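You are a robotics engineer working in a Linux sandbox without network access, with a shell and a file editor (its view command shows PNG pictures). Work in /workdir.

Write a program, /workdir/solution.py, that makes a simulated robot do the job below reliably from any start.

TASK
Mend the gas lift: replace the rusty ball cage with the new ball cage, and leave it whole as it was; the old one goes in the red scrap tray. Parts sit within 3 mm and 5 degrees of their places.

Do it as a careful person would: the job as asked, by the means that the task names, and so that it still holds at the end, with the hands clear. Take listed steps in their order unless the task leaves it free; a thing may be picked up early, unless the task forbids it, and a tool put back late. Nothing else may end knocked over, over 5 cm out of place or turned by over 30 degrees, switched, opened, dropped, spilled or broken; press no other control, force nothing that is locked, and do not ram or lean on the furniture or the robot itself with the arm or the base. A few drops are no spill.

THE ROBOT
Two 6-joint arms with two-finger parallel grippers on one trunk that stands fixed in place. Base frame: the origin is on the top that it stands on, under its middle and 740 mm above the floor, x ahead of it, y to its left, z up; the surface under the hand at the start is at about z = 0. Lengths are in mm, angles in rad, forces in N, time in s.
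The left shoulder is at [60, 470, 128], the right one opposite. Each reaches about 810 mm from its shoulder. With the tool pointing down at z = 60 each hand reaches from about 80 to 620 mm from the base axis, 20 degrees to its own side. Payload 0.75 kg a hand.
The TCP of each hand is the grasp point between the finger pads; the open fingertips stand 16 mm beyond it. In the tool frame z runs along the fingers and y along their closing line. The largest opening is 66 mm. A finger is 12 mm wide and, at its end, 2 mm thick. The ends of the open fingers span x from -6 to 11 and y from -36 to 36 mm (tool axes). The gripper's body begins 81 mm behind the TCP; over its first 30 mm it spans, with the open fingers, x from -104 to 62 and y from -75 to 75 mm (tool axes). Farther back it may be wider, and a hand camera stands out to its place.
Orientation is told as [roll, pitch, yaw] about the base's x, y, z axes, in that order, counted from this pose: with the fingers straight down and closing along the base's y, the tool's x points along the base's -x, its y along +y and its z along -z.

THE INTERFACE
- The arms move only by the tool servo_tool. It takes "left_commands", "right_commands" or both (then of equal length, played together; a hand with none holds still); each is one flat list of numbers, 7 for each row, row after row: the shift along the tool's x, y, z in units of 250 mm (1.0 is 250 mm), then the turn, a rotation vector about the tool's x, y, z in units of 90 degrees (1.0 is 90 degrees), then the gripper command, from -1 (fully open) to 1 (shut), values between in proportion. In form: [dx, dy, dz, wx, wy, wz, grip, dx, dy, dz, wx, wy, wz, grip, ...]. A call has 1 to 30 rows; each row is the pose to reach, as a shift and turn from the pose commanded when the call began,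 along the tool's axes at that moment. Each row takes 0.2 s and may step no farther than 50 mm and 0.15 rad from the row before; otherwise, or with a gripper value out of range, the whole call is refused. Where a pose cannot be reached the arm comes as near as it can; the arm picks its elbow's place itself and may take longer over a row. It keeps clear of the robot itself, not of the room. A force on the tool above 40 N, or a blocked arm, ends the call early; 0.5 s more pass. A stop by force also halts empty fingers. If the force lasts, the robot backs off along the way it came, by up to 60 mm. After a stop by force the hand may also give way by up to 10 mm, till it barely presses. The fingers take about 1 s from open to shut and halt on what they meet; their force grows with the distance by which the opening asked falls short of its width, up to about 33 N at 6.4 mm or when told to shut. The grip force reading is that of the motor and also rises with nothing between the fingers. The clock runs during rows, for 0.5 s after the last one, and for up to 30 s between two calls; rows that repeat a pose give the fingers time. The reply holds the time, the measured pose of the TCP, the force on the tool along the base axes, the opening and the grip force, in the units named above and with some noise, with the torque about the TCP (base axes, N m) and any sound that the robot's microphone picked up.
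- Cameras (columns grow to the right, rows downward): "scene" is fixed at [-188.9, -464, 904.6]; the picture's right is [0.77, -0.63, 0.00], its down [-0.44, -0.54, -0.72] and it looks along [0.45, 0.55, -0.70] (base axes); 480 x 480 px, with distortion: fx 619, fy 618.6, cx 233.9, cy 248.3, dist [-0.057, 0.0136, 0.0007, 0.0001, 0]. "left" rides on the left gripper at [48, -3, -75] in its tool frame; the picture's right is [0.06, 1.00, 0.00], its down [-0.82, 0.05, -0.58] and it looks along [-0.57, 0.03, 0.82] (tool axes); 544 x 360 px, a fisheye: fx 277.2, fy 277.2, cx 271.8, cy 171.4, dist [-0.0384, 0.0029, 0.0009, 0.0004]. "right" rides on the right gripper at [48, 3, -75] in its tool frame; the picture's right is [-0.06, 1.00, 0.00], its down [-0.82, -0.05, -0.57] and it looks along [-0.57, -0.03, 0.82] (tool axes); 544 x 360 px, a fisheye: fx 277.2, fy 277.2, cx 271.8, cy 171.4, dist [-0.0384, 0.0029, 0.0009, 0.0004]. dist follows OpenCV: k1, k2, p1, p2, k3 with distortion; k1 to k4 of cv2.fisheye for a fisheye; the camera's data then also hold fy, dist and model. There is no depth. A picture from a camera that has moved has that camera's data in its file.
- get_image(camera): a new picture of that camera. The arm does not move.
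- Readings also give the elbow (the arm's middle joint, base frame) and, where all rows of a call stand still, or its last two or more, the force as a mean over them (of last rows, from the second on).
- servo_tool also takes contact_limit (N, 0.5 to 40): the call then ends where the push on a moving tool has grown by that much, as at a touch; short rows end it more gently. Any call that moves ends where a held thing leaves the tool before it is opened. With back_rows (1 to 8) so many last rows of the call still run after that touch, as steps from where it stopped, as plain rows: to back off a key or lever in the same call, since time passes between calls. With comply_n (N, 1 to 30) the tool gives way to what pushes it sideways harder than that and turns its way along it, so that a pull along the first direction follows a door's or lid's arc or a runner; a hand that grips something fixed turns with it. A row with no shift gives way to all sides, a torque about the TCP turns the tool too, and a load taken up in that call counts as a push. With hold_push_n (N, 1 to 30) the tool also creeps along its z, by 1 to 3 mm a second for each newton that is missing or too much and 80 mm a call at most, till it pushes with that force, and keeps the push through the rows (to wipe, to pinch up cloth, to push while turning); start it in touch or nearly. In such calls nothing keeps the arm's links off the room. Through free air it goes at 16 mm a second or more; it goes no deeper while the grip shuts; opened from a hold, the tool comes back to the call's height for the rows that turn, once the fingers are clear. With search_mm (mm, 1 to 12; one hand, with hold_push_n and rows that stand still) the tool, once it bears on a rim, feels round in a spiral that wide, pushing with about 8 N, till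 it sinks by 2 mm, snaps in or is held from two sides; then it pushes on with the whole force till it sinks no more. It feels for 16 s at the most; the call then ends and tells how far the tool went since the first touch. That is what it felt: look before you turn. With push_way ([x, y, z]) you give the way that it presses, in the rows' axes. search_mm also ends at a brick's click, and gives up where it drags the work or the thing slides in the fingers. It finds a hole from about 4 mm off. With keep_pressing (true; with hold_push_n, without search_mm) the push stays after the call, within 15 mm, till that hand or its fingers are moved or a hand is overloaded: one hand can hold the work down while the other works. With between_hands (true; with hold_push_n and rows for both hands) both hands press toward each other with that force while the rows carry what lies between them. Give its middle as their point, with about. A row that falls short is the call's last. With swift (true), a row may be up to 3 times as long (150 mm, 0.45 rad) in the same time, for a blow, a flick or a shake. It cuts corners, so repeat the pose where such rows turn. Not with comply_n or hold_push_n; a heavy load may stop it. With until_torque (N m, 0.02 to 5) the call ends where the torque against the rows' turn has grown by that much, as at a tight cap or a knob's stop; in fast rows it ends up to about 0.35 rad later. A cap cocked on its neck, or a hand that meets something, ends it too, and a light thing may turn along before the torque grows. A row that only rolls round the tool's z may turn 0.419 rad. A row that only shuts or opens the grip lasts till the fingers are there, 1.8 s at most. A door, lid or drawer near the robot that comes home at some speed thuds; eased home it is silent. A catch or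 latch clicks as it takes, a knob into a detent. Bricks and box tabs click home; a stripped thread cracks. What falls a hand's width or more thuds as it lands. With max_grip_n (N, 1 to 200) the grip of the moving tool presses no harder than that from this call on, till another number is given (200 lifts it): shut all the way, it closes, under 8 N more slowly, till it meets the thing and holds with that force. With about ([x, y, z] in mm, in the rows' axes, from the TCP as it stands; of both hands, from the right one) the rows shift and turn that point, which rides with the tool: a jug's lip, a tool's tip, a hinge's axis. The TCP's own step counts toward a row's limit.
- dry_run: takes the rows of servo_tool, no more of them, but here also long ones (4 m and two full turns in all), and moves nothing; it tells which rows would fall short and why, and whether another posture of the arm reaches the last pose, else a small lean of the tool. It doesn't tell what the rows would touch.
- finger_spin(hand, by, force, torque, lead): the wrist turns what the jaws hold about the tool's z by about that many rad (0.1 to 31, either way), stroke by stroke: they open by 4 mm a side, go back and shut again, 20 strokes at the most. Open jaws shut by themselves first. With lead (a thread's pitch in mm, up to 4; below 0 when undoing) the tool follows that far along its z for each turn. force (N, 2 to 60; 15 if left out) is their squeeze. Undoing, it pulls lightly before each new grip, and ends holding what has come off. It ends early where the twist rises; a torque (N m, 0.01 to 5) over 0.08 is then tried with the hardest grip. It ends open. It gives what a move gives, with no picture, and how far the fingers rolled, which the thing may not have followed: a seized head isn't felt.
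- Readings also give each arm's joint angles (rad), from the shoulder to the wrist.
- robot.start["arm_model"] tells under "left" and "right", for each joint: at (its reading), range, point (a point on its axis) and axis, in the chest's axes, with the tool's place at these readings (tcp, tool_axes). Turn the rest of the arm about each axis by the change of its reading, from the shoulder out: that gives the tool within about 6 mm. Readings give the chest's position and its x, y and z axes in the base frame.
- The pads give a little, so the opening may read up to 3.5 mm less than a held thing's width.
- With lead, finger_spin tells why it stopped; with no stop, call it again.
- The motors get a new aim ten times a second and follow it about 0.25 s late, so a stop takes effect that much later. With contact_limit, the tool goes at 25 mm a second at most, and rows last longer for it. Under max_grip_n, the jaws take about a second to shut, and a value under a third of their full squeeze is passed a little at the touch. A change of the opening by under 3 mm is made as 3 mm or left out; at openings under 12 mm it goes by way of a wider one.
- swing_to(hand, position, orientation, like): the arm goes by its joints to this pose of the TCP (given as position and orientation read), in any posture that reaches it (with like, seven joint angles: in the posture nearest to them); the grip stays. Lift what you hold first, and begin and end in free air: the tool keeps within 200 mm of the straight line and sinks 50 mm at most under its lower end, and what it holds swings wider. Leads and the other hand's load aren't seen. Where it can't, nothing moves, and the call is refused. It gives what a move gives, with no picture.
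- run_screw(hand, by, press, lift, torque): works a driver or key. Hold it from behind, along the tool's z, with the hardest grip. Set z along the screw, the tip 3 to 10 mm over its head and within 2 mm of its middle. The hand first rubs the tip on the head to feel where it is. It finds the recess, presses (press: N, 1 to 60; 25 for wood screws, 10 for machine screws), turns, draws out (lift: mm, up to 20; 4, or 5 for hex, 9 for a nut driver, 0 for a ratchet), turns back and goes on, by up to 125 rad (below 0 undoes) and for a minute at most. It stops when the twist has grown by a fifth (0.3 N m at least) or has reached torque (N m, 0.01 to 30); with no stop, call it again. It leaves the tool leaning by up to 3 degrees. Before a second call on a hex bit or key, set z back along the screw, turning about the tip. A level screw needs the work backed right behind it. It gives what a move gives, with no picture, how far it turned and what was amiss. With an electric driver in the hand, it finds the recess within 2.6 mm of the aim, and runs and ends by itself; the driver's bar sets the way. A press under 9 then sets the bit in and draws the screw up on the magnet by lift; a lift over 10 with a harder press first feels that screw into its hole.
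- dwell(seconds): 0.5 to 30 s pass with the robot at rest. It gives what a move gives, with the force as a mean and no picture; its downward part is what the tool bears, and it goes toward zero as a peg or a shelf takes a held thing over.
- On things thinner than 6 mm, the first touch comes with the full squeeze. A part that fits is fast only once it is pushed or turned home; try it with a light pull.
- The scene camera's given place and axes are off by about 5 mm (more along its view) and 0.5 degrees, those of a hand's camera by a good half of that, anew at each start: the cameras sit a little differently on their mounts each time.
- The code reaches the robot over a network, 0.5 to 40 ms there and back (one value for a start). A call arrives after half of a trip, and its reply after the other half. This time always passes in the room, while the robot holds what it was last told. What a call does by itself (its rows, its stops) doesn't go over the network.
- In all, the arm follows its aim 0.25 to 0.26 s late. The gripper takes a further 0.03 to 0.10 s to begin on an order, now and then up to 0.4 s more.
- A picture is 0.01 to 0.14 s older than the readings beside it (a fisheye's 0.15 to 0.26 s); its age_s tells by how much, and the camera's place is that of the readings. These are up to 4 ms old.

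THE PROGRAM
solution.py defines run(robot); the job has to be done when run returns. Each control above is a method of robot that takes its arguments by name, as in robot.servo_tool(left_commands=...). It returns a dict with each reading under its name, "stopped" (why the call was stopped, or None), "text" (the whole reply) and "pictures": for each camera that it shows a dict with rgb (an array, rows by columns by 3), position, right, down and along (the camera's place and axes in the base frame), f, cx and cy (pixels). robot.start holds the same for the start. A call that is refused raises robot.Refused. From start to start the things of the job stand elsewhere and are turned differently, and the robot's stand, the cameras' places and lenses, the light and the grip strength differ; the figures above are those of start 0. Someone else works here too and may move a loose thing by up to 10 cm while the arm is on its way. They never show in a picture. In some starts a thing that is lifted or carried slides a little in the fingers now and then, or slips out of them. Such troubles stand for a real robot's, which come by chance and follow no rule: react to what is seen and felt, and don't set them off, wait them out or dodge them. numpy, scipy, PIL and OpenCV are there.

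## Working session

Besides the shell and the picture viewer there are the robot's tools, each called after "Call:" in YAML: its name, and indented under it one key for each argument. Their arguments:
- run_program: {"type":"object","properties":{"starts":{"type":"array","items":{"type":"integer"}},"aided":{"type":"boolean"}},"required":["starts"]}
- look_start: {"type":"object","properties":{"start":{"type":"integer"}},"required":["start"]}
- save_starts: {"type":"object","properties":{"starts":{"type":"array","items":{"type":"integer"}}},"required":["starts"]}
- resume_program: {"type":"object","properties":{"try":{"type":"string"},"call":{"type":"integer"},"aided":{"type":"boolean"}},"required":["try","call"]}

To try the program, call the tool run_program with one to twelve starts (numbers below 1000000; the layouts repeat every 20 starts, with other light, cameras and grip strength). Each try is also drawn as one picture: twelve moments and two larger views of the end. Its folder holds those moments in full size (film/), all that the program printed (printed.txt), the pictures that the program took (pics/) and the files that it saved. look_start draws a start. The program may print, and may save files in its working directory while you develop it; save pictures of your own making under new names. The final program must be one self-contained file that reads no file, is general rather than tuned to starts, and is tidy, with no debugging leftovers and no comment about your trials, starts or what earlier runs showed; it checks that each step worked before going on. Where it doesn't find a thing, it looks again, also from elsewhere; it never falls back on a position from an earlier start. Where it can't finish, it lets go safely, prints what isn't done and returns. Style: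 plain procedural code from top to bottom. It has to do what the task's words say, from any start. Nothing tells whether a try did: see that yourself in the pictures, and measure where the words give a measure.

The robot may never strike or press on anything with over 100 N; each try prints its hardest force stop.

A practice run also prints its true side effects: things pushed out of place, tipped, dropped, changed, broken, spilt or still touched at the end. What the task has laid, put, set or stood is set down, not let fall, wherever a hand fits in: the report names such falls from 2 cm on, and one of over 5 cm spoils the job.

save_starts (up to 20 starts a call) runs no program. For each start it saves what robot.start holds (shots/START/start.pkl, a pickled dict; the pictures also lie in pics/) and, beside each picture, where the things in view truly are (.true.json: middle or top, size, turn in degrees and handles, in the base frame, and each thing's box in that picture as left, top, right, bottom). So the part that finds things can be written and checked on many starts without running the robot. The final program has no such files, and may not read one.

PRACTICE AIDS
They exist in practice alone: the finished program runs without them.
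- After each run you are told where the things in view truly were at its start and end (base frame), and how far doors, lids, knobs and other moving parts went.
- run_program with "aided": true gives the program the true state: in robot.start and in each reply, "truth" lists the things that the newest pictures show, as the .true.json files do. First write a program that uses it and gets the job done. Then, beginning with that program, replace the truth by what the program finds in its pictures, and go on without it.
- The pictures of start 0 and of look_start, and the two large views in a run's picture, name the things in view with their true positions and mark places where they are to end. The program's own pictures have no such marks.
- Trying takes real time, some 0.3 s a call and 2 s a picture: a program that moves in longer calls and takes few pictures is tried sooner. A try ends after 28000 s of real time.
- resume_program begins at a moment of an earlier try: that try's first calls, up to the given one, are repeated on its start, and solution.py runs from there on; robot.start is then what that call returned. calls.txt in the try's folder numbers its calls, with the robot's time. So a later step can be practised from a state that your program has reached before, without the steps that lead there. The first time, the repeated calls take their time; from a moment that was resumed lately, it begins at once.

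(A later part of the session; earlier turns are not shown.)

View /workdir/v/out.png

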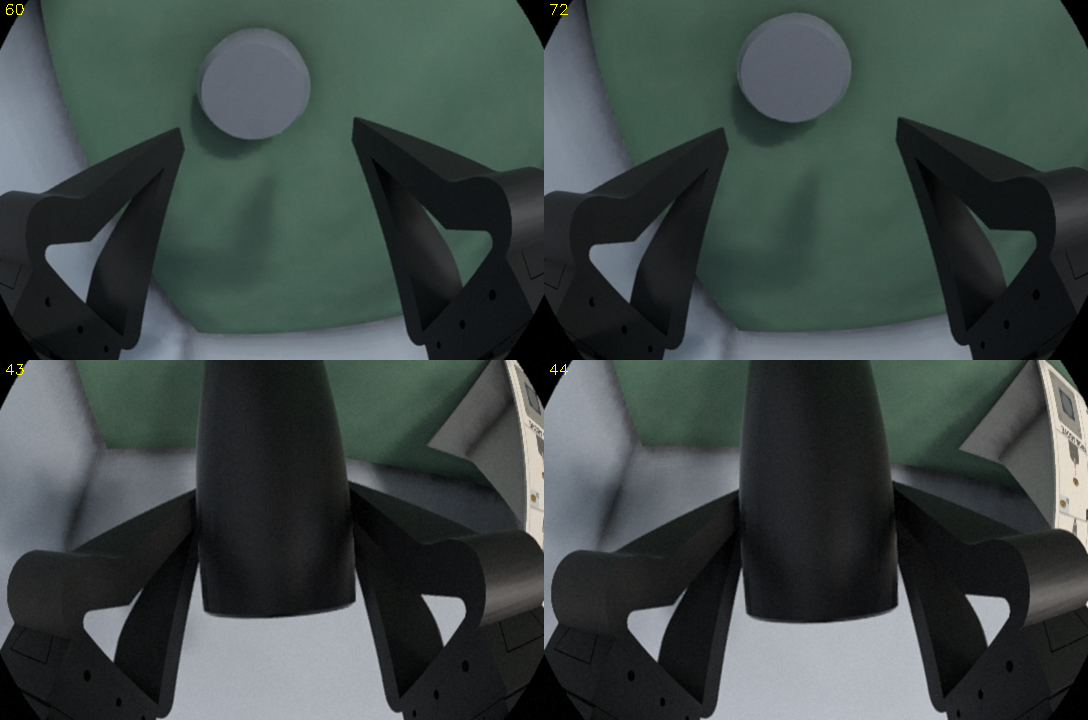

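```bash
cd /workdir && ls && wc -l src/*.py && cat src/a_base.py src/b_vision.py
```

```text
__pycache__
dev
lg.sh
mk.sh
pics
runs
shots
solution.py
src
src_v1
src_v2
src_v3
src_v4
src_v5
src_v6
start0
v
  240 src/a_base.py
  171 src/b_vision.py
  133 src/c_find.py
  165 src/d_move.py
   86 src/dev.py
  413 src/e_job.py
 1208 total
"""Replaces the rusty ball cage of the gas lift with the new one, using the right arm and its camera.

Lengths are in mm, in the base frame. A part's foot is the middle of its underside."""
from itertools import islice
from types import SimpleNamespace

import cv2
import numpy as np
from scipy.spatial.transform import Rotation

UP = np.array([0., 0., 1.])

# The arm: its six moving joints, how far friction lets each trail its aim, how far each gives to the arm's weight per
# mm of lever, and how far each may be misread.
JOINTS = [0, 1, 3, 4, 5, 6]
FINE_JOINTS = [0, 2, 4]
PLAY = np.array([3., 17.5, 7., 5., 4.5, 4.]) / 1000
GIVE, BALANCED_LEVER = np.array([0, 7.5e-5, 1.7e-5, 0, 0, 0]), 220
FRICTION = 6.
MISREADING = np.radians([1.5, .5, .8, 3.5, 1.3, 3.])
DRIFT = np.radians([.25, .25, .3, .4, .4, .4])

# The hand, in tool axes: the middle of the fingertips, a finger's outline and edges, and balls that cover the hand.
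HOME_AXES = np.diag([-1., 1., -1.])
FULL_OPENING = 66.
TIP = np.array([2.5, 0., 16.])
FINGER_OUTLINE = np.array([[8.5, -.8, 16], [8.5, 3, 16], [17, 24, -28], [26, 8, -34], [26, 40, -40], [0, 90, -70],
                           [-30, 60, -70], [-33, 6, -65], [-3, -.8, 16]])
FINGER_EDGES = np.array([[[6.7, 0, 16], [-1.7, 0, 16]], [[-2.4, 0, 15], [-19.4, 4.75, -30]],
                         [[7.4, 1.85, 16], [13.4, 16.7, -16]]])
BODY_BALLS = np.array([[x, y, -101, 20] for x in np.linspace(-88, 46, 5) for y in np.linspace(-59, 59, 5)])
FINGER_BALLS = np.array([[0, y * side, z, r] for side in (-1, 1)
                         for y, z, r in ((0, 6, 12), (22, 6, 14), (40, -25, 22), (45, -60, 25))] + [[48, 0, -75, 25]])

# The bench: the robot's trunk (x, y, radius, top), the TCP's height for crossing, and poses to look from (distance and
# azimuth from the shoulder, dip). Counted from the lift: the walls behind it and to its right, and the leaflet's corner.
TRUNK = [[0, 0, 55, 45], [0, 0, 30, 2000]]
CRUISE = 292.
LOOKOUTS = [(435, 58, 90), (430, 38, 90), (340, 70, 60), (400, 78, 90), (330, 58, 90), (330, 30, 90), (270, 80, 90),
            (220, 10, 90), (400, 8, 90), (220, 45, 90), (300, 40, 60), (300, 8, 60)]
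BACK_WALL, SIDE_WALL = 363, -490
LEAFLET, LEAFLET_FACING = np.array([171, 7, 0]), np.array([-.89, 0, .46])
TRAY_FLOOR, PEG_SEAT = 4, 19
TRAY_RED = np.array([.61, .205, .185]), .125

# The lift: its plate, and the profiles (radius, height) of its clamp and of what stays on it.
PLATE = np.array([[56, 60.6, 8], [-56, 60.6, 8], [-56, -60.6, 8], [56, -60.6, 8]])
CLAMP = [(36, 9), (36, 60)]
ROD_TOP = 249.5
ROD = [(4, 216), (4, ROD_TOP - 1), (3, ROD_TOP)]
CORE = [[(14, 60), (14, 148)], [(5, 150), (5, 196)], [(11, 200), (11, 212)], [(13, 212), (13, 216)], ROD]

# The loose parts: heights of foot and top on the lift, diameter, profile inside the bevels, radius of the hole, height
# of the fingertips' hold, and tint.
GREY = (.32, .33, .35)
PARTS = {
    'cap': (225, 260, 54, [(27, 0), (27, 27.7), (23.1, 35)], 0, 12, GREY),
    'clip': (238, 248, 22, [(10.4, .4), (10.4, 9.6)], 4.3, 2, (.505, .39, .105)),
    'brass washer': (233, 237, 28, [(13.8, .2), (13.8, 3.8)], 4.6, .3, (.445, .38, .175)),
    'column': (73, 233, 50, [(25, 0), (25, 115), (23.1, 159.5)], 4.6, 105, GREY),
    'fibre washer': (226, 229.5, 24, [(11.9, .1), (11.9, 3.4)], 4.6, 1.6, (.565, .23, .205)),
    'race': (222, 226, 26, [(12.8, .2), (12.8, 3.8)], 4.6, .4, GREY),
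    'rusty cage': (216, 222, 24, [(11.6, .7), (11.6, 5.3)], 4.6, 2, (.47, .305, .225)),
    'new cage': (216, 222, 24, [(11.6, .7), (11.6, 5.3)], 4.6, 2, GREY),
}
COVERING = ['cap', 'clip', 'brass washer', 'column', 'fibre washer', 'race']
PUSH_FITS = ('clip', 'cap')

# Where the column has little room: its foot's height before and after, and the height of the point to keep on the axis.
COLUMN_NARROWS = [(241, 220, 0), (161, 143, 0), (102, 66, 105)]


class Trouble(Exception):
    """The job cannot go on."""


class Missed(Exception):
    """A part is not where, or not held as, it should be; the step is worth another try."""


class Slipped(Missed):
    """The held part has left the fingers."""


# ---------------------------------------------------------------- geometry

def unit(v):
    return np.asarray(v, float) / np.linalg.norm(v)


def turn(vector):
    return cv2.Rodrigues(np.asarray(vector, float))[0]


def turn_of(R):
    return Rotation.from_matrix(R).as_rotvec()


def at_height(p, z):
    return np.array([p[0], p[1], z], float)


def level(azimuth):
    return np.array([np.cos(np.radians(azimuth)), np.sin(np.radians(azimuth)), 0.])


def tool_axes(azimuth, dip=90.):
    """The fingers point toward the azimuth and dip below level (degrees); they close on a level line."""
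    z = level(azimuth) * np.cos(np.radians(dip)) - UP * np.sin(np.radians(dip))
    y = level(azimuth + 90)
    return np.column_stack([np.cross(y, z), y, z])


# ---------------------------------------------------------------- the arm

def make_arm(robot, hand):
    model, chest = robot.start['arm_model'][hand], np.array(robot.start['chest position'], float)
    arm = SimpleNamespace(
        robot=robot, hand=hand, zero=np.array(model['at'])[JOINTS], limits=np.array(model['range'])[JOINTS],
        points=np.array(model['point'])[JOINTS] + chest, axes=[unit(model['axis'][j]) for j in JOINTS],
        tcp=np.array(model['tcp']) + chest, tool=Rotation.from_matrix(np.array(model['tool_axes']).T).as_matrix(),
        offset=np.zeros(6), sag=np.zeros(6), way=np.zeros(6), grip=-1., held=None, snapped=False)
    take_reading(arm, robot.start)
    arm.motor, arm.home = arm.q, (arm.p, arm.R)
    camera = robot.start['pictures'][hand]
    arm.eye = arm.R.T @ (camera['position'] - arm.p)
    arm.lens = turn(turn_of(arm.R.T @ np.column_stack([camera['right'], camera['down'], camera['along']])))
    return arm


def forward(arm, q):
    """Place and axes of the TCP, the Jacobian, and the joints' places."""
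    R, shift, points, axes = np.eye(3), np.zeros(3), [], []
    for point, axis, angle in zip(arm.points, arm.axes, q - arm.zero):
        points.append(R @ point + shift)
        axes.append(R @ axis)
        Q = turn(axis * angle)
        shift, R = shift + R @ (point - Q @ point), R @ Q
    p, points, axes = R @ arm.tcp + shift, np.array(points), np.array(axes)
    return p, R @ arm.tool, np.vstack([np.cross(axes, p - points).T, axes.T]), points


def inverse(arm, p, R, q):
    """Motor angles that truly put the TCP there, or None."""
    weight = np.array([1, 1, 1, 200, 200, 200.])
    for _ in range(40):
        p1, R1, J, _ = forward(arm, q + arm.offset)
        miss, J = np.r_[p - p1, turn_of(R @ R1.T)] * weight, J * weight[:, None]
        if np.abs(miss).max() < .02:
            return q
        change = np.linalg.solve(J.T @ J + 25 * np.eye(6), J.T @ miss)
        q = np.clip(q + change * min(1, .3 / np.abs(change).max()), arm.limits[:, 0] + .05, arm.limits[:, 1] - .05)
    return None


def take_reading(arm, reply):
    """Fuses the read pose and joint angles into one set of motor angles."""
    def read(name):
        return np.array(reply[f'{arm.hand}_{name}'], float)
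    q = read('joint angles')[JOINTS]
    p, R, J, _ = forward(arm, q)
    read_axes = Rotation.from_euler('xyz', read('orientation')).as_matrix() @ HOME_AXES
    weight = 1 / np.array([.08, .08, .08, .002, .002, .002])
    miss, J = np.r_[read('position') - p, turn_of(read_axes @ R.T)] * weight, J * weight[:, None]
    arm.q = q + np.linalg.solve(J.T @ J + np.eye(6) / .0012 ** 2, J.T @ miss)
    arm.reply, arm.force, arm.width = reply, read('ft_force'), float(read('gripper_width'))
    arm.snapped |= 'snap' in reply['text']
    set_offset(arm, arm.offset)


def set_offset(arm, offset):
    """The offset is what the true joint angles have beyond the read ones."""
    arm.offset = offset
    arm.p, arm.R, arm.J, _ = forward(arm, arm.q + offset)


def drive(arm, aims):
    """Plays motor aims as rows, with rows put in between long steps. Tells whether they all ran."""
    rows = []
    for start, end in zip([arm.motor] + aims, aims):
        (p0, R0), (p1, R1) = forward(arm, start)[:2], forward(arm, end)[:2]
        count = 1 + int(max(np.linalg.norm(p1 - p0) / 45, np.linalg.norm(turn_of(R0.T @ R1)) / .135))
        rows += [start + (end - start) * k / count for k in range(1, count + 1)]
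    for first in range(0, len(rows), 30):
        (p0, R0), numbers = forward(arm, arm.motor)[:2], []
        for arm.motor in rows[first:first + 30]:
            p, R = forward(arm, arm.motor)[:2]
            numbers += [*(R0.T @ (p - p0) / 250), *(turn_of(R0.T @ R) / (np.pi / 2)), arm.grip]
        take_reading(arm, arm.robot.servo_tool(**{f'{arm.hand}_commands': [float(x) for x in numbers]}))
        if arm.reply['stopped'] or 'approached as far' in arm.reply['text']:
            arm.motor, arm.way = arm.q, np.zeros(6)
            return False
    return True


def centred(arm, q):
    """The motor aims that leave each joint at these angles in the middle of its play."""
    return q + arm.sag + GIVE * (forward(arm, q)[2][2] + BALANCED_LEVER)


def follow(arm, path):
    """Moves along motor angles, leading each joint by its play, and learns how the joints sag."""
    start = arm.q
    ways = np.clip(np.diff([start] + path, axis=0) / .0005, -1, 1)
    aims = [centred(arm, q) + PLAY * way for q, way in zip(path, ways)]
    taut = ways[-1] * np.isin(range(6), FINE_JOINTS)
    if not drive(arm, [centred(arm, start) + .8 * PLAY * ways[0], *aims, aims[-1], centred(arm, path[-1]) + PLAY * taut]):
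        return False
    arm.way = taut
    arm.sag = np.clip(arm.sag + np.where((arm.q - start) * ways[-1] > .01, .4, .15) * (path[-1] - arm.q), -.04, .04)
    return True


def nudge(arm, point, shift):
    """Shifts a point of the tool a little, by the three joints with the least play."""
    J = (arm.J[:3] + np.cross(arm.J[3:].T, arm.R @ point).T)[:, FINE_JOINTS]
    angles = np.zeros(6)
    angles[FINE_JOINTS] = np.linalg.solve(J, shift)
    angles[FINE_JOINTS] *= np.abs(angles[FINE_JOINTS]) * np.linalg.norm(J, axis=0) > .1
    way = np.where(angles == 0, arm.way, np.sign(angles))
    aim, arm.way = arm.motor + angles + .8 * PLAY * (way - arm.way), way
    return drive(arm, [aim])


def set_grip(arm, opening):
    arm.grip = 1 - 2 * min(opening, FULL_OPENING) / FULL_OPENING
    drive(arm, [arm.motor] * 2)


def place_of(arm, point):
    return arm.p + arm.R @ point


def bearing(arm, p):
    """The azimuth of a place as seen from the shoulder, in degrees."""
    return np.degrees(np.arctan2(*(p - arm.points[0])[1::-1]))


def around_shoulder(arm, distance, azimuth, z):
    return at_height(arm.points[0] + distance * level(azimuth), z)


# ---------------------------------------------------------------- shapes

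def circle(centre, axis, radius, count=48):
    u = unit(np.cross(axis, [.3, 1., .1]))
    v, angle = np.cross(axis, u), np.arange(count)[:, None] * 2 * np.pi / count
    return centre + radius * (np.cos(angle) * u + np.sin(angle) * v), np.cos(angle) * v - np.sin(angle) * u


def segment(p, q, count=12):
    return p + (q - p) * ((np.arange(count) + .5) / count)[:, None], np.tile(unit(q - p), (count, 1))


def join(lines):
    return tuple(np.concatenate(x) for x in zip(*lines))


def outline(eye, solids):
    """Points and tangents on the rims and flanks of round solids, each given by its foot, axis and profile."""
    lines = []
    for foot, axis, profile in solids:
        out = eye - foot - axis * ((eye - foot) @ axis)
        near = min(profile[0][0] / np.linalg.norm(out), .999)
        long = np.r_[False, np.diff(profile, axis=0)[:, 1] > 15, False]
        for k, (radius, z) in enumerate(profile):
            if not (long[k] and long[k + 1]):
                lines.append(circle(foot + z * axis, axis, radius))
            for side in (1, -1) * int(long[k]):
                way = near * unit(out) + side * np.sqrt(1 - near ** 2) * np.cross(axis, unit(out))
                lower_radius, lower = profile[k - 1]
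                lines.append(segment(foot + (lower + 2) * axis + lower_radius * way, foot + (z - 2) * axis + radius * way,
                                     int(8 + (z - lower) / 6)))
    return join(lines)


def hidden(X, eye, solids):
    """Which points lie behind one of the solids."""
    behind = np.zeros(len(X), bool)
    for foot, axis, profile in solids:
        start_z, ray_z = (eye - foot) @ axis, (X - eye) @ axis + 1e-9
        start, ray = eye - foot - start_z * axis, X - eye - ray_z[:, None] * axis
        a, b = (ray * ray).sum(1) + 1e-9, ray @ start
        for (lower_radius, lower), (radius, z) in zip(profile, profile[1:]):
            root = np.sqrt(np.maximum(b * b - a * (start @ start - (min(lower_radius, radius) - .15) ** 2), 0))
            ends = np.sort([(lower + .1 - start_z) / ray_z, (z - .1 - start_z) / ray_z], axis=0)
            behind |= np.maximum((-b - root) / a, ends[0]).clip(0) < np.minimum((root - b) / a, ends[1]).clip(None, 1)
    return behind


# ---------------------------------------------------------------- pictures

def make_picture(data):
    rgb = cv2.GaussianBlur(data['rgb'].astype(np.float32), (0, 0), .6)
    return SimpleNamespace(rgb=rgb, data=data, mask=np.zeros(rgb.shape[:2], np.uint8), eye=np.array(data['position']),
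                           axes=np.column_stack([data['right'], data['down'], data['along']]))


def project(pic, X):
    """Pixels of points given in the camera's axes."""
    c, k, off_axis = pic.data, pic.data['dist'], np.hypot(X[..., 0], X[..., 1]) + 1e-9
    angle = np.arctan2(off_axis, X[..., 2])
    if c['model'] == 'fisheye':
        size = angle * np.polyval([k[3], k[2], k[1], k[0], 1], angle ** 2)
    else:
        slope = np.tan(np.minimum(angle, 1.))
        size = slope * np.polyval([k[4], k[1], k[0], 1], slope ** 2)
    return X[..., :2] * (size / off_axis)[..., None] * [c['f'], c['fy']] + [c['cx'], c['cy']]


def pixels(pic, X):
    return project(pic, (X - pic.eye) @ pic.axes)


def sample(image, px):
    return cv2.remap(image, px.astype(np.float32), None, cv2.INTER_LINEAR, borderMode=cv2.BORDER_REPLICATE)


def in_view(pic, px):
    size = np.array(pic.mask.shape[::-1])
    cell = np.clip(px, 0, size - 1).astype(int)
    return ((px > 2) & (px < size - 3)).all(-1) & (pic.mask[cell[..., 1], cell[..., 0]] == 0)


def look(arm):
    """A picture of the hand's camera, with the fingers masked."""
    pic = make_picture(arm.robot.get_image(camera=arm.hand)['pictures'][arm.hand])
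    for side in (-1, 1):
        corners = (FINGER_OUTLINE + [0, arm.width / 2, 0]) * [1, side, 1]
        rim = join([segment(p, q) for p, q in zip(corners, np.roll(corners, -1, 0))])[0]
        cv2.fillPoly(pic.mask, [np.round(project(pic, (rim - arm.eye) @ arm.lens)).astype(np.int32)], 1)
    pic.eye, pic.axes = arm.p + arm.R @ arm.eye, arm.R @ arm.lens
    return pic


def image_lines(pic, X, T):
    """Pixels and normals of edge points given in the camera's axes."""
    px = project(pic, X)
    along = project(pic, X + .05 * T) - px
    return px, along[:, ::-1] * [1, -1] / (np.linalg.norm(along, axis=1)[:, None] + 1e-12)


def nearest_edges(pic, px, normal, reach):
    """Distance along each normal to the likeliest edge, and that edge's contrast."""
    steps = np.arange(-reach - .5, reach + .6, .5)
    at, along = px[:, None] + normal[:, None] * steps[:, None], (normal[:, ::-1] * [1, -1])[:, None]
    profile = sum(sample(pic.rgb, at + k * along) for k in (-1, 0, 1)) / 3
    slope = np.linalg.norm(profile[:, 2:] - profile[:, :-2], axis=2)
    peak = (slope[:, 1:-1] >= slope[:, :-2]) & (slope[:, 1:-1] > slope[:, 2:])
    best = (peak * np.sqrt(slope[:, 1:-1]) * np.exp(-(steps[2:-2] / reach) ** 2)).argmax(1)
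    before, top, after = (slope[np.arange(len(px)), best + k] for k in range(3))
    shift = .25 * np.clip((before - after) / (before - 2 * top + after - 1e-6), -1, 1)
    return steps[best + 2] + shift, top * peak.any(1)


def fit_edges(pic, model, mean, spread, start=None, reaches=(6, 4, 3, 2, 2)):
    """Fits a model, which gives points, tangents and which of them show, to the picture's edges.

    The prior is mean + spread @ unit noise. Gives the values, the share of points on an edge, and the new spread."""
    u = np.zeros(len(mean)) if start is None else np.linalg.solve(spread, start - mean)
    for reach in reaches:
        x = mean + spread @ u
        X, T, shown = model(x, True)
        px, normal = image_lines(pic, X, T)
        shown = shown & in_view(pic, px)
        if shown.sum() < 12:
            return mean, 0., spread
        px, normal = px[shown], normal[shown]
        distance, contrast = nearest_edges(pic, px, normal, reach)
        J = np.column_stack([((project(pic, model(x + e, False)[0][shown]) - px) * normal).sum(1) * 100
                             for e in spread.T / 100])
        miss = distance
        for width in (1, .6, .35, .25):
            weight = np.clip((contrast - 2) / 8, 0, 1) / (1 + (miss / (width * reach)) ** 2) ** 2
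            information = J.T @ (J * weight[:, None]) + np.eye(len(u))
            change = np.linalg.solve(information, J.T @ (weight * distance) - u)
            miss = distance - J @ change
        u = u + change
    share = np.mean((np.abs(miss) < .8) & (contrast > 4))
    return mean + spread @ u, share, spread @ np.linalg.cholesky(np.linalg.inv(information))


def edge_field(rgb, valid):
    """Each pixel's edge direction as a doubled angle, about 1 long on clear edges."""
    rgb = cv2.GaussianBlur(rgb, (0, 0), .8)
    gx, gy = cv2.Sobel(rgb, -1, 1, 0) / 8, cv2.Sobel(rgb, -1, 0, 1) / 8
    field = np.dstack([(gx * gx - gy * gy).sum(2), 2 * (gx * gy).sum(2)])
    return field * (valid / (np.linalg.norm(field, axis=2) + 12))[..., None].astype(np.float32)


def best_shift(field, px, normal, reach):
    """The shift in the picture that lays these points best on its edges, and how well."""
    steps = np.arange(-reach, reach + 1, 1.5)
    shifts = np.stack(np.meshgrid(steps, steps), -1).reshape(-1, 2)
    found = cv2.remap(field, (px + shifts[:, None]).astype(np.float32), None, cv2.INTER_LINEAR)
    match = found[..., 0] * (normal[:, 0] ** 2 - normal[:, 1] ** 2) + found[..., 1] * 2 * normal[:, 0] * normal[:, 1]
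    score = (match * np.abs(match)).mean(1)
    return shifts[score.argmax()], score.max()


def top_view(pic, centre, reach, cell):
    """The level plane through the centre as seen from above: colours, what shows, and each cell's place."""
    steps = np.arange(-reach, reach + cell / 2, cell)
    X = centre + np.stack(np.broadcast_arrays(steps, steps[:, None], 0), -1)
    px = pixels(pic, X)
    return sample(pic.rgb, px), in_view(pic, px), X


def tint(rgb):
    """Colour without brightness."""
    return (rgb + 3.) / (np.sum(rgb + 3., axis=-1, keepdims=True))
```

```bash
cd /workdir && cat src/c_find.py src/d_move.py
```

```text
# ---------------------------------------------------------------- finding things

def calibrate_camera(arm, pic):
    """Finds the camera's true mount from the edges of the open fingers."""
    pic.mask[:] = 0
    X, T = join([segment(*(edge + [0, arm.width / 2, 0]) * [1, side, 1], 20) for edge in FINGER_EDGES for side in (-1, 1)])

    def model(x, _):
        axes = turn(x[3:]) @ arm.lens
        return (X - x[:3]) @ axes, T @ axes, np.ones(len(X), bool)
    x, share, _ = fit_edges(pic, model, np.r_[arm.eye, 0, 0, 0], np.diag([3, 3, 3, .005, .005, .005]),
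                            reaches=(16, 12, 8, 4, 2, 2))
    if share > .7:
        arm.eye, arm.lens = x[:3], turn(x[3:]) @ arm.lens
    return share > .7


def search(pic, part, around, reach):
    """The likeliest places of a part's foot on the level of a given place, best first."""
    cell, score = max(part.radius / 14, np.linalg.norm(around + part.height * UP - pic.eye) / 330), 0.
    for radius, height in part.profile[-2 if part.hole == 0 else -1:] + [(part.hole, part.height)] * (part.hole > 0):
        rgb, valid, X = top_view(pic, around + height * UP, reach + 2 * part.radius, cell)
        steps = np.arange(-int(radius / cell) - 3, int(radius / cell) + 4)
        distance, angle = np.hypot(steps, steps[:, None]) * cell, 2 * np.arctan2(steps[:, None], steps)
        ring = np.exp(-((distance - radius) / cell) ** 2)
        field = edge_field(rgb, valid)
        score = score + sum(cv2.filter2D(field[..., k], -1, ring * wave(angle) / ring.sum())
                            for k, wave in enumerate((np.cos, np.sin))) * (1 if radius > part.hole else .4)
    steps = np.arange(-int(part.radius / cell), int(part.radius / cell) + 1) * cell
    face = np.abs(np.hypot(steps, steps[:, None]) - .68 * part.radius) < .15 * part.radius
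    colour = tint(cv2.filter2D(rgb, -1, face / face.sum()))
    score = score * np.exp(-(np.linalg.norm(colour - part.tint, axis=2) / .16) ** 2)
    peaks = np.argwhere((score == cv2.dilate(score, np.ones((15, 15)))) & (score > .12))
    return [at_height(X[i, j], around[2]) for i, j in sorted(peaks, key=lambda ij: -score[ij[0], ij[1]])[:4]]


def fit_part(pic, part, foot, axis, spread, blockers=(), reach=0):
    """A part's foot and axis from its edges, and the share of them that fit. The spread is (mm, mm high, rad)."""
    def pose(x):
        tilted = turn([x[3], x[4], 0]) @ axis
        return x[:3] - part.hold * tilted, tilted

    def model(x, check):
        foot, axis = pose(x)
        solid, top = [(foot, axis, part.profile)], foot + part.height * axis
        lines = [outline(pic.eye, solid)] + [circle(end, axis, part.hole, 24) for end in (top, foot + part.profile[0][1] * axis) if part.hole]
        X, T = join(lines)
        shown = check and ~hidden(X, pic.eye, solid)
        if check and part.hole:
            ray = pic.eye - X[-24:]
            shown[-24:] = np.linalg.norm(X[-24:] + ray * ((top - X[-24:]) @ axis / (ray @ axis))[:, None] - top, axis=1) < part.hole
        return (X - pic.eye) @ pic.axes, T @ pic.axes, check and shown & ~hidden(X, pic.eye, blockers)
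    mean, spread = np.r_[foot + part.hold * axis, 0, 0], np.diag(np.array(spread)[[0, 0, 1, 2, 2]])
    start = align(pic, model, mean, spread, mean, reach) if reach else mean
    x, share, _ = fit_edges(pic, model, mean, spread, start, (4, 3, 2, 2))
    return *pose(x), share


def align(pic, model, mean, spread, x, reach, groups=(slice(None),)):
    """A rough fit: each group of a model's points is shifted as a whole to where it matches best."""
    field = edge_field(pic.rgb, pic.mask == 0)
    X, T, shown = model(x, True)
    px, normal = image_lines(pic, X, T)
    shown, shift, used = shown & in_view(pic, px), np.zeros_like(px), np.zeros(len(px), bool)
    for group in groups:
        points = np.arange(len(px))[group][shown[group]]
        if len(points) > 15:
            shift[points], used[points] = best_shift(field, px[points], normal[points], reach)[0], True
    J = np.column_stack([(project(pic, model(x + e, False)[0][used]) - px[used]).ravel() * 100 for e in spread.T / 100])
    pull = J.T @ shift[used].ravel() / 50 - np.linalg.solve(spread, x - mean)
    return x + spread @ np.linalg.solve(J.T @ J / 50 + np.eye(len(x)), pull)


def plate_edges(centre, yaw):
    corners = centre + PLATE @ turn(yaw * UP).T
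    return join([segment(.92 * p + .08 * q, .08 * p + .92 * q, 20) for p, q in zip(corners, np.roll(corners, -1, 0))])


def lift_solids(site, centre):
    """The solids of the lift as it stands now, leaving out those that the column covers."""
    covered = site.parts['column'] in site.stack
    return [(centre, UP, profile) for profile in ([ROD] if covered else CORE)] + [
        (centre + part.seat * UP, UP, part.profile) for part in site.stack if not covered or part.top > 230]


def is_upright(arm):
    return arm.R[2, 2] < -.97


def pin_height(arm, site, mean, variance):
    """Narrows the joints' offsets to those with which the fingertips were at the cap's top when they touched it."""
    p, R, J, _ = forward(arm, site.touch + mean[:6])
    slope = np.r_[J[2] + np.cross(J[3:].T, R @ TIP)[:, 2], 0, 0, 0]
    gain = variance @ slope / (slope @ variance @ slope + .1 ** 2)
    return mean + gain * (site.parts['cap'].top - (p + R @ TIP)[2]), variance - np.outer(gain, slope @ variance)


def fit_lift(arm, pic, site, reaches):
    """Fits the joints' offsets and the lift's place and yaw to the lift's edges."""
    def model(x, check):
        p, R = forward(arm, arm.q + x[:6])[:2]
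        eye, axes, centre = p + R @ arm.eye, R @ arm.lens, np.r_[x[6:8], 0]
        solids = lift_solids(site, centre)
        X, T = join([plate_edges(centre, x[8]), outline(eye, solids)])
        load = [(p + R @ arm.held.foot, R @ arm.held.axis, arm.held.profile)] if arm.held else []
        return (X - eye) @ axes, T @ axes, check and ~hidden(X, eye, solids + [(centre, UP, CLAMP)] + load)
    mean = np.r_[site.offset, site.centre[:2], site.yaw]
    variance = site.spread @ site.spread.T + np.diag(np.r_[DRIFT, 0, 0, 0] ** 2)
    if site.touch is not None and is_upright(arm):
        mean, variance = pin_height(arm, site, mean, variance)
    x, spread = mean, np.linalg.cholesky(variance)
    for reach in reaches:
        x = align(pic, model, mean, spread, x, reach, (slice(80), slice(80, None)))
    return fit_edges(pic, model, mean, spread, x)


def adopt(arm, pic, site, x, spread):
    """Takes over a fit of the lift. The offsets change with the posture, so only those of the upright hand are kept."""
    set_offset(arm, x[:6])
    site.centre = np.r_[x[6:8], 0]
    if is_upright(arm):
        site.offset, site.yaw, site.spread = x[:6], x[8], spread
    pic.eye, pic.axes = arm.p + arm.R @ arm.eye, arm.R @ arm.lens


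def plate_yaw(pic, centre):
    field, scores = edge_field(pic.rgb, pic.mask == 0), {}
    for yaw in np.radians(np.arange(0, 180, 6)):
        X, T = plate_edges(centre, yaw)
        scores[yaw] = best_shift(field, *image_lines(pic, (X - pic.eye) @ pic.axes, T @ pic.axes), 30)[1]
    return max(scores, key=scores.get)


# ---------------------------------------------------------------- moving about

def obstacles(site):
    """Rows of x, y, radius and top for the upright things that the arm must keep clear of."""
    rows = list(TRUNK)
    if site.centre is not None:
        rows += [[*site.centre[:2], 48, 62], [*site.centre[:2], 14, ROD_TOP]]
        rows += [[*site.centre[:2], part.radius, part.top] for part in site.stack]
    rows += [[*part.place[:2], part.radius, part.place[2] + part.height]
             for part in site.parts.values() if part.place is not None]
    return np.array(rows, float)


def clearance(arm, site, q, with_fingers):
    """The least gap between the room and the forearm and hand, with or without the fingers and their load."""
    p, R, _, joints = forward(arm, q + arm.offset)
    hand = [BODY_BALLS, FINGER_BALLS] if with_fingers else [BODY_BALLS]
    if with_fingers and arm.held:
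        part = arm.held
        hand.append([[*(part.foot + part.axis * z), part.radius] for z in np.arange(.8 * part.radius, part.height + 15, 20)])
    hand = np.concatenate(hand)
    links = np.r_[np.linspace(joints[2], joints[4], 12), np.linspace(joints[4], p - 110 * R[:, 2], 3)]
    X, radii = np.r_[p + hand[:, :3] @ R.T, links], np.r_[hand[:, 3], np.full(len(links), 35.)]
    things = obstacles(site)
    beside = np.linalg.norm(X[:, None, :2] - things[:, :2], axis=2) - things[:, 2]
    gaps = [np.hypot(beside.clip(0), (X[:, 2:] - things[:, 3]).clip(0)).min(1)]
    if site.centre is not None:
        X = X - site.centre
        gaps += [BACK_WALL - X[:, 0], X[:, 1] - SIDE_WALL,
                 np.hypot(((X - LEAFLET) @ LEAFLET_FACING).clip(0), (LEAFLET[1] - X[:, 1]).clip(0))]
    return (np.min(gaps, axis=0) - radii).min()


def straight(arm, q, p, R, stride=30.):
    """Motor angles along the straight line from q to a pose, or None."""
    p0, R0 = forward(arm, q + arm.offset)[:2]
    swing = turn_of(R0.T @ R)
    count, path = 1 + int(max(np.linalg.norm(p - p0) / stride, np.linalg.norm(swing) / .09)), []
    for k in range(1, count + 1):
        q = inverse(arm, p0 + (p - p0) * k / count, R0 @ turn(swing * k / count), q)
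        if q is None:
            return None
        path.append(q)
    return path


def reaching(arm, p, R):
    """Motor angles for a pose in the arm's usual posture, or None."""
    return inverse(arm, p, R, np.r_[np.radians(bearing(arm, p)), .3, 1.2, 0, 1.5, 0])


def ladder(arm, p, R, skew, outward):
    """Corners that lead from a pose to the height for crossing: straight up, and on inward where that is out of reach.

    Close to the shoulder they lead outward, or the elbow would swing back too far."""
    cruise, inward = CRUISE + (arm.held.hold if arm.held else 0), -level(bearing(arm, p) + skew)
    if np.linalg.norm((p - arm.points[0])[:2]) < outward - 20 and p[2] < cruise - 60:
        return [(around_shoulder(arm, outward, bearing(arm, p) + skew, cruise), R)]
    upward = [at_height(p, z) for z in np.arange(cruise, p[2], -30.)]
    slanted = [at_height(p + inward * distance, cruise) for distance in range(20, 300, 20)]
    corners = []
    for choices in (upward, slanted):
        if p[2] < cruise and not any(corner[2] == cruise for corner in corners):
            corners += islice((c for c in choices if reaching(arm, c + 8 * UP, R) is not None), 1)
    return [(corner, R) for corner in corners]


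def route(arm, site, p, R):
    """Motor angles along a clear way to a pose, or None: direct if it is short, else up, across and down."""
    best = min(5, clearance(arm, site, arm.q, False) - 1), None
    ways = [None] * int(np.linalg.norm((p - arm.p)[:2]) < 160)
    for way in ways + [(skew, outward) for outward in (260, 330, 400) for skew in (0, 20, -20, 40, -40)]:
        corners = ladder(arm, arm.p, arm.R, *way) + ladder(arm, p, R, *way)[::-1] if way else []
        path, gap = [arm.q], np.inf
        for corner in corners + [(p, R)]:
            sideways = np.linalg.norm((corner[0] - forward(arm, path[-1] + arm.offset)[0])[:2]) > 6
            leg = straight(arm, path[-1], *corner)
            if leg is None:
                break
            path, gap = path + leg, min(gap, *(clearance(arm, site, q, sideways) for q in leg))
        else:
            if gap > 15:
                return path[1:]
            if gap > best[0]:
                best = gap, path[1:]
    return best[1]


def check_moved(arm, done):
    part = arm.held
    if part and arm.width < part.width - 6:
        arm.held, part.place = None, at_height(place_of(arm, part.foot), 0)
        raise Slipped('it slipped out of the fingers')
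    if not done:
        raise Missed('the arm was stopped on its way')


def travel(arm, site, point, target, R):
    """Brings a point of the tool to the target, clear of everything. Tells whether there was a way."""
    path = route(arm, site, target - R @ point, R)
    if path:
        check_moved(arm, follow(arm, path))
    return bool(path)


def must_travel(arm, site, point, target, R):
    if not travel(arm, site, point, target, R):
        raise Trouble(f'there is no clear way to {np.round(target)}')


def slide(arm, point, target, R=None, stride=12.):
    """Brings a point of the tool straight to the target, where the way is known to be clear."""
    R = arm.R if R is None else R
    path = straight(arm, arm.q, target - R @ point, R, stride)
    if path is None:
        raise Trouble(f'{np.round(target)} is out of reach')
    check_moved(arm, follow(arm, path))


def rise(arm, height):
    slide(arm, TIP, place_of(arm, TIP) + height * UP)


def descend(arm, point, target, press=6., step=2.2):
    """Lowers a point of the tool to the target in short steps, steering it sideways on the way.

    Tells whether it came to bear on something, or snapped in, first. Friction shows in the force, so what counts is
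    the force's rise together with the way that the tool owes its commands."""
    free, owed, arm.snapped = [max(arm.force[2], FRICTION)], 0., False
    while True:
        miss, before = target - place_of(arm, point), arm.p[2]
        if miss[2] > -.5:
            return False
        left = max(-miss[2] - min(owed, 1.5), .6)
        down = left / max(round(left / step), 1)
        check_moved(arm, nudge(arm, point, at_height(.7 * miss, -down)))
        sunk = before - arm.p[2]
        owed, push = max(owed + down - sunk, 0), arm.force[2] - max(free[-5:])
        if arm.snapped or sunk < .6 * down and push + owed / 2 > press:
            return True
        if sunk > .6 * down and push < 2:
            free, owed = free + [arm.force[2]], min(owed, 1)


def ease(arm):
    """Takes the push off the tool without lifting it."""
    arm.way = np.zeros(6)
    drive(arm, [np.where(np.isin(range(6), FINE_JOINTS), centred(arm, arm.q), arm.motor)])


def choose_axes(arm, site, target, dips, headroom=120):
    """The plainest orientation in which the fingertips reach a place with room to spare, or None."""
    best = -np.inf, None
    for dip in dips:
        for swivel in (0, 20, -20, 40, -40, 60, -60, 80, -80, 100, -100):
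            R = tool_axes(bearing(arm, target) + swivel, dip)
            postures = [reaching(arm, target + z * UP - R @ TIP, R) for z in (-12, headroom / 2, headroom)]
            if all(q is not None for q in postures):
                gap = min(clearance(arm, site, q, False) for q in postures)
                merit = min(gap, 30) - abs(swivel) / 8 - 2 * abs(dip - dips[0])
                if gap > 8 and merit > best[0]:
                    best = merit, R
    return best[1]
```

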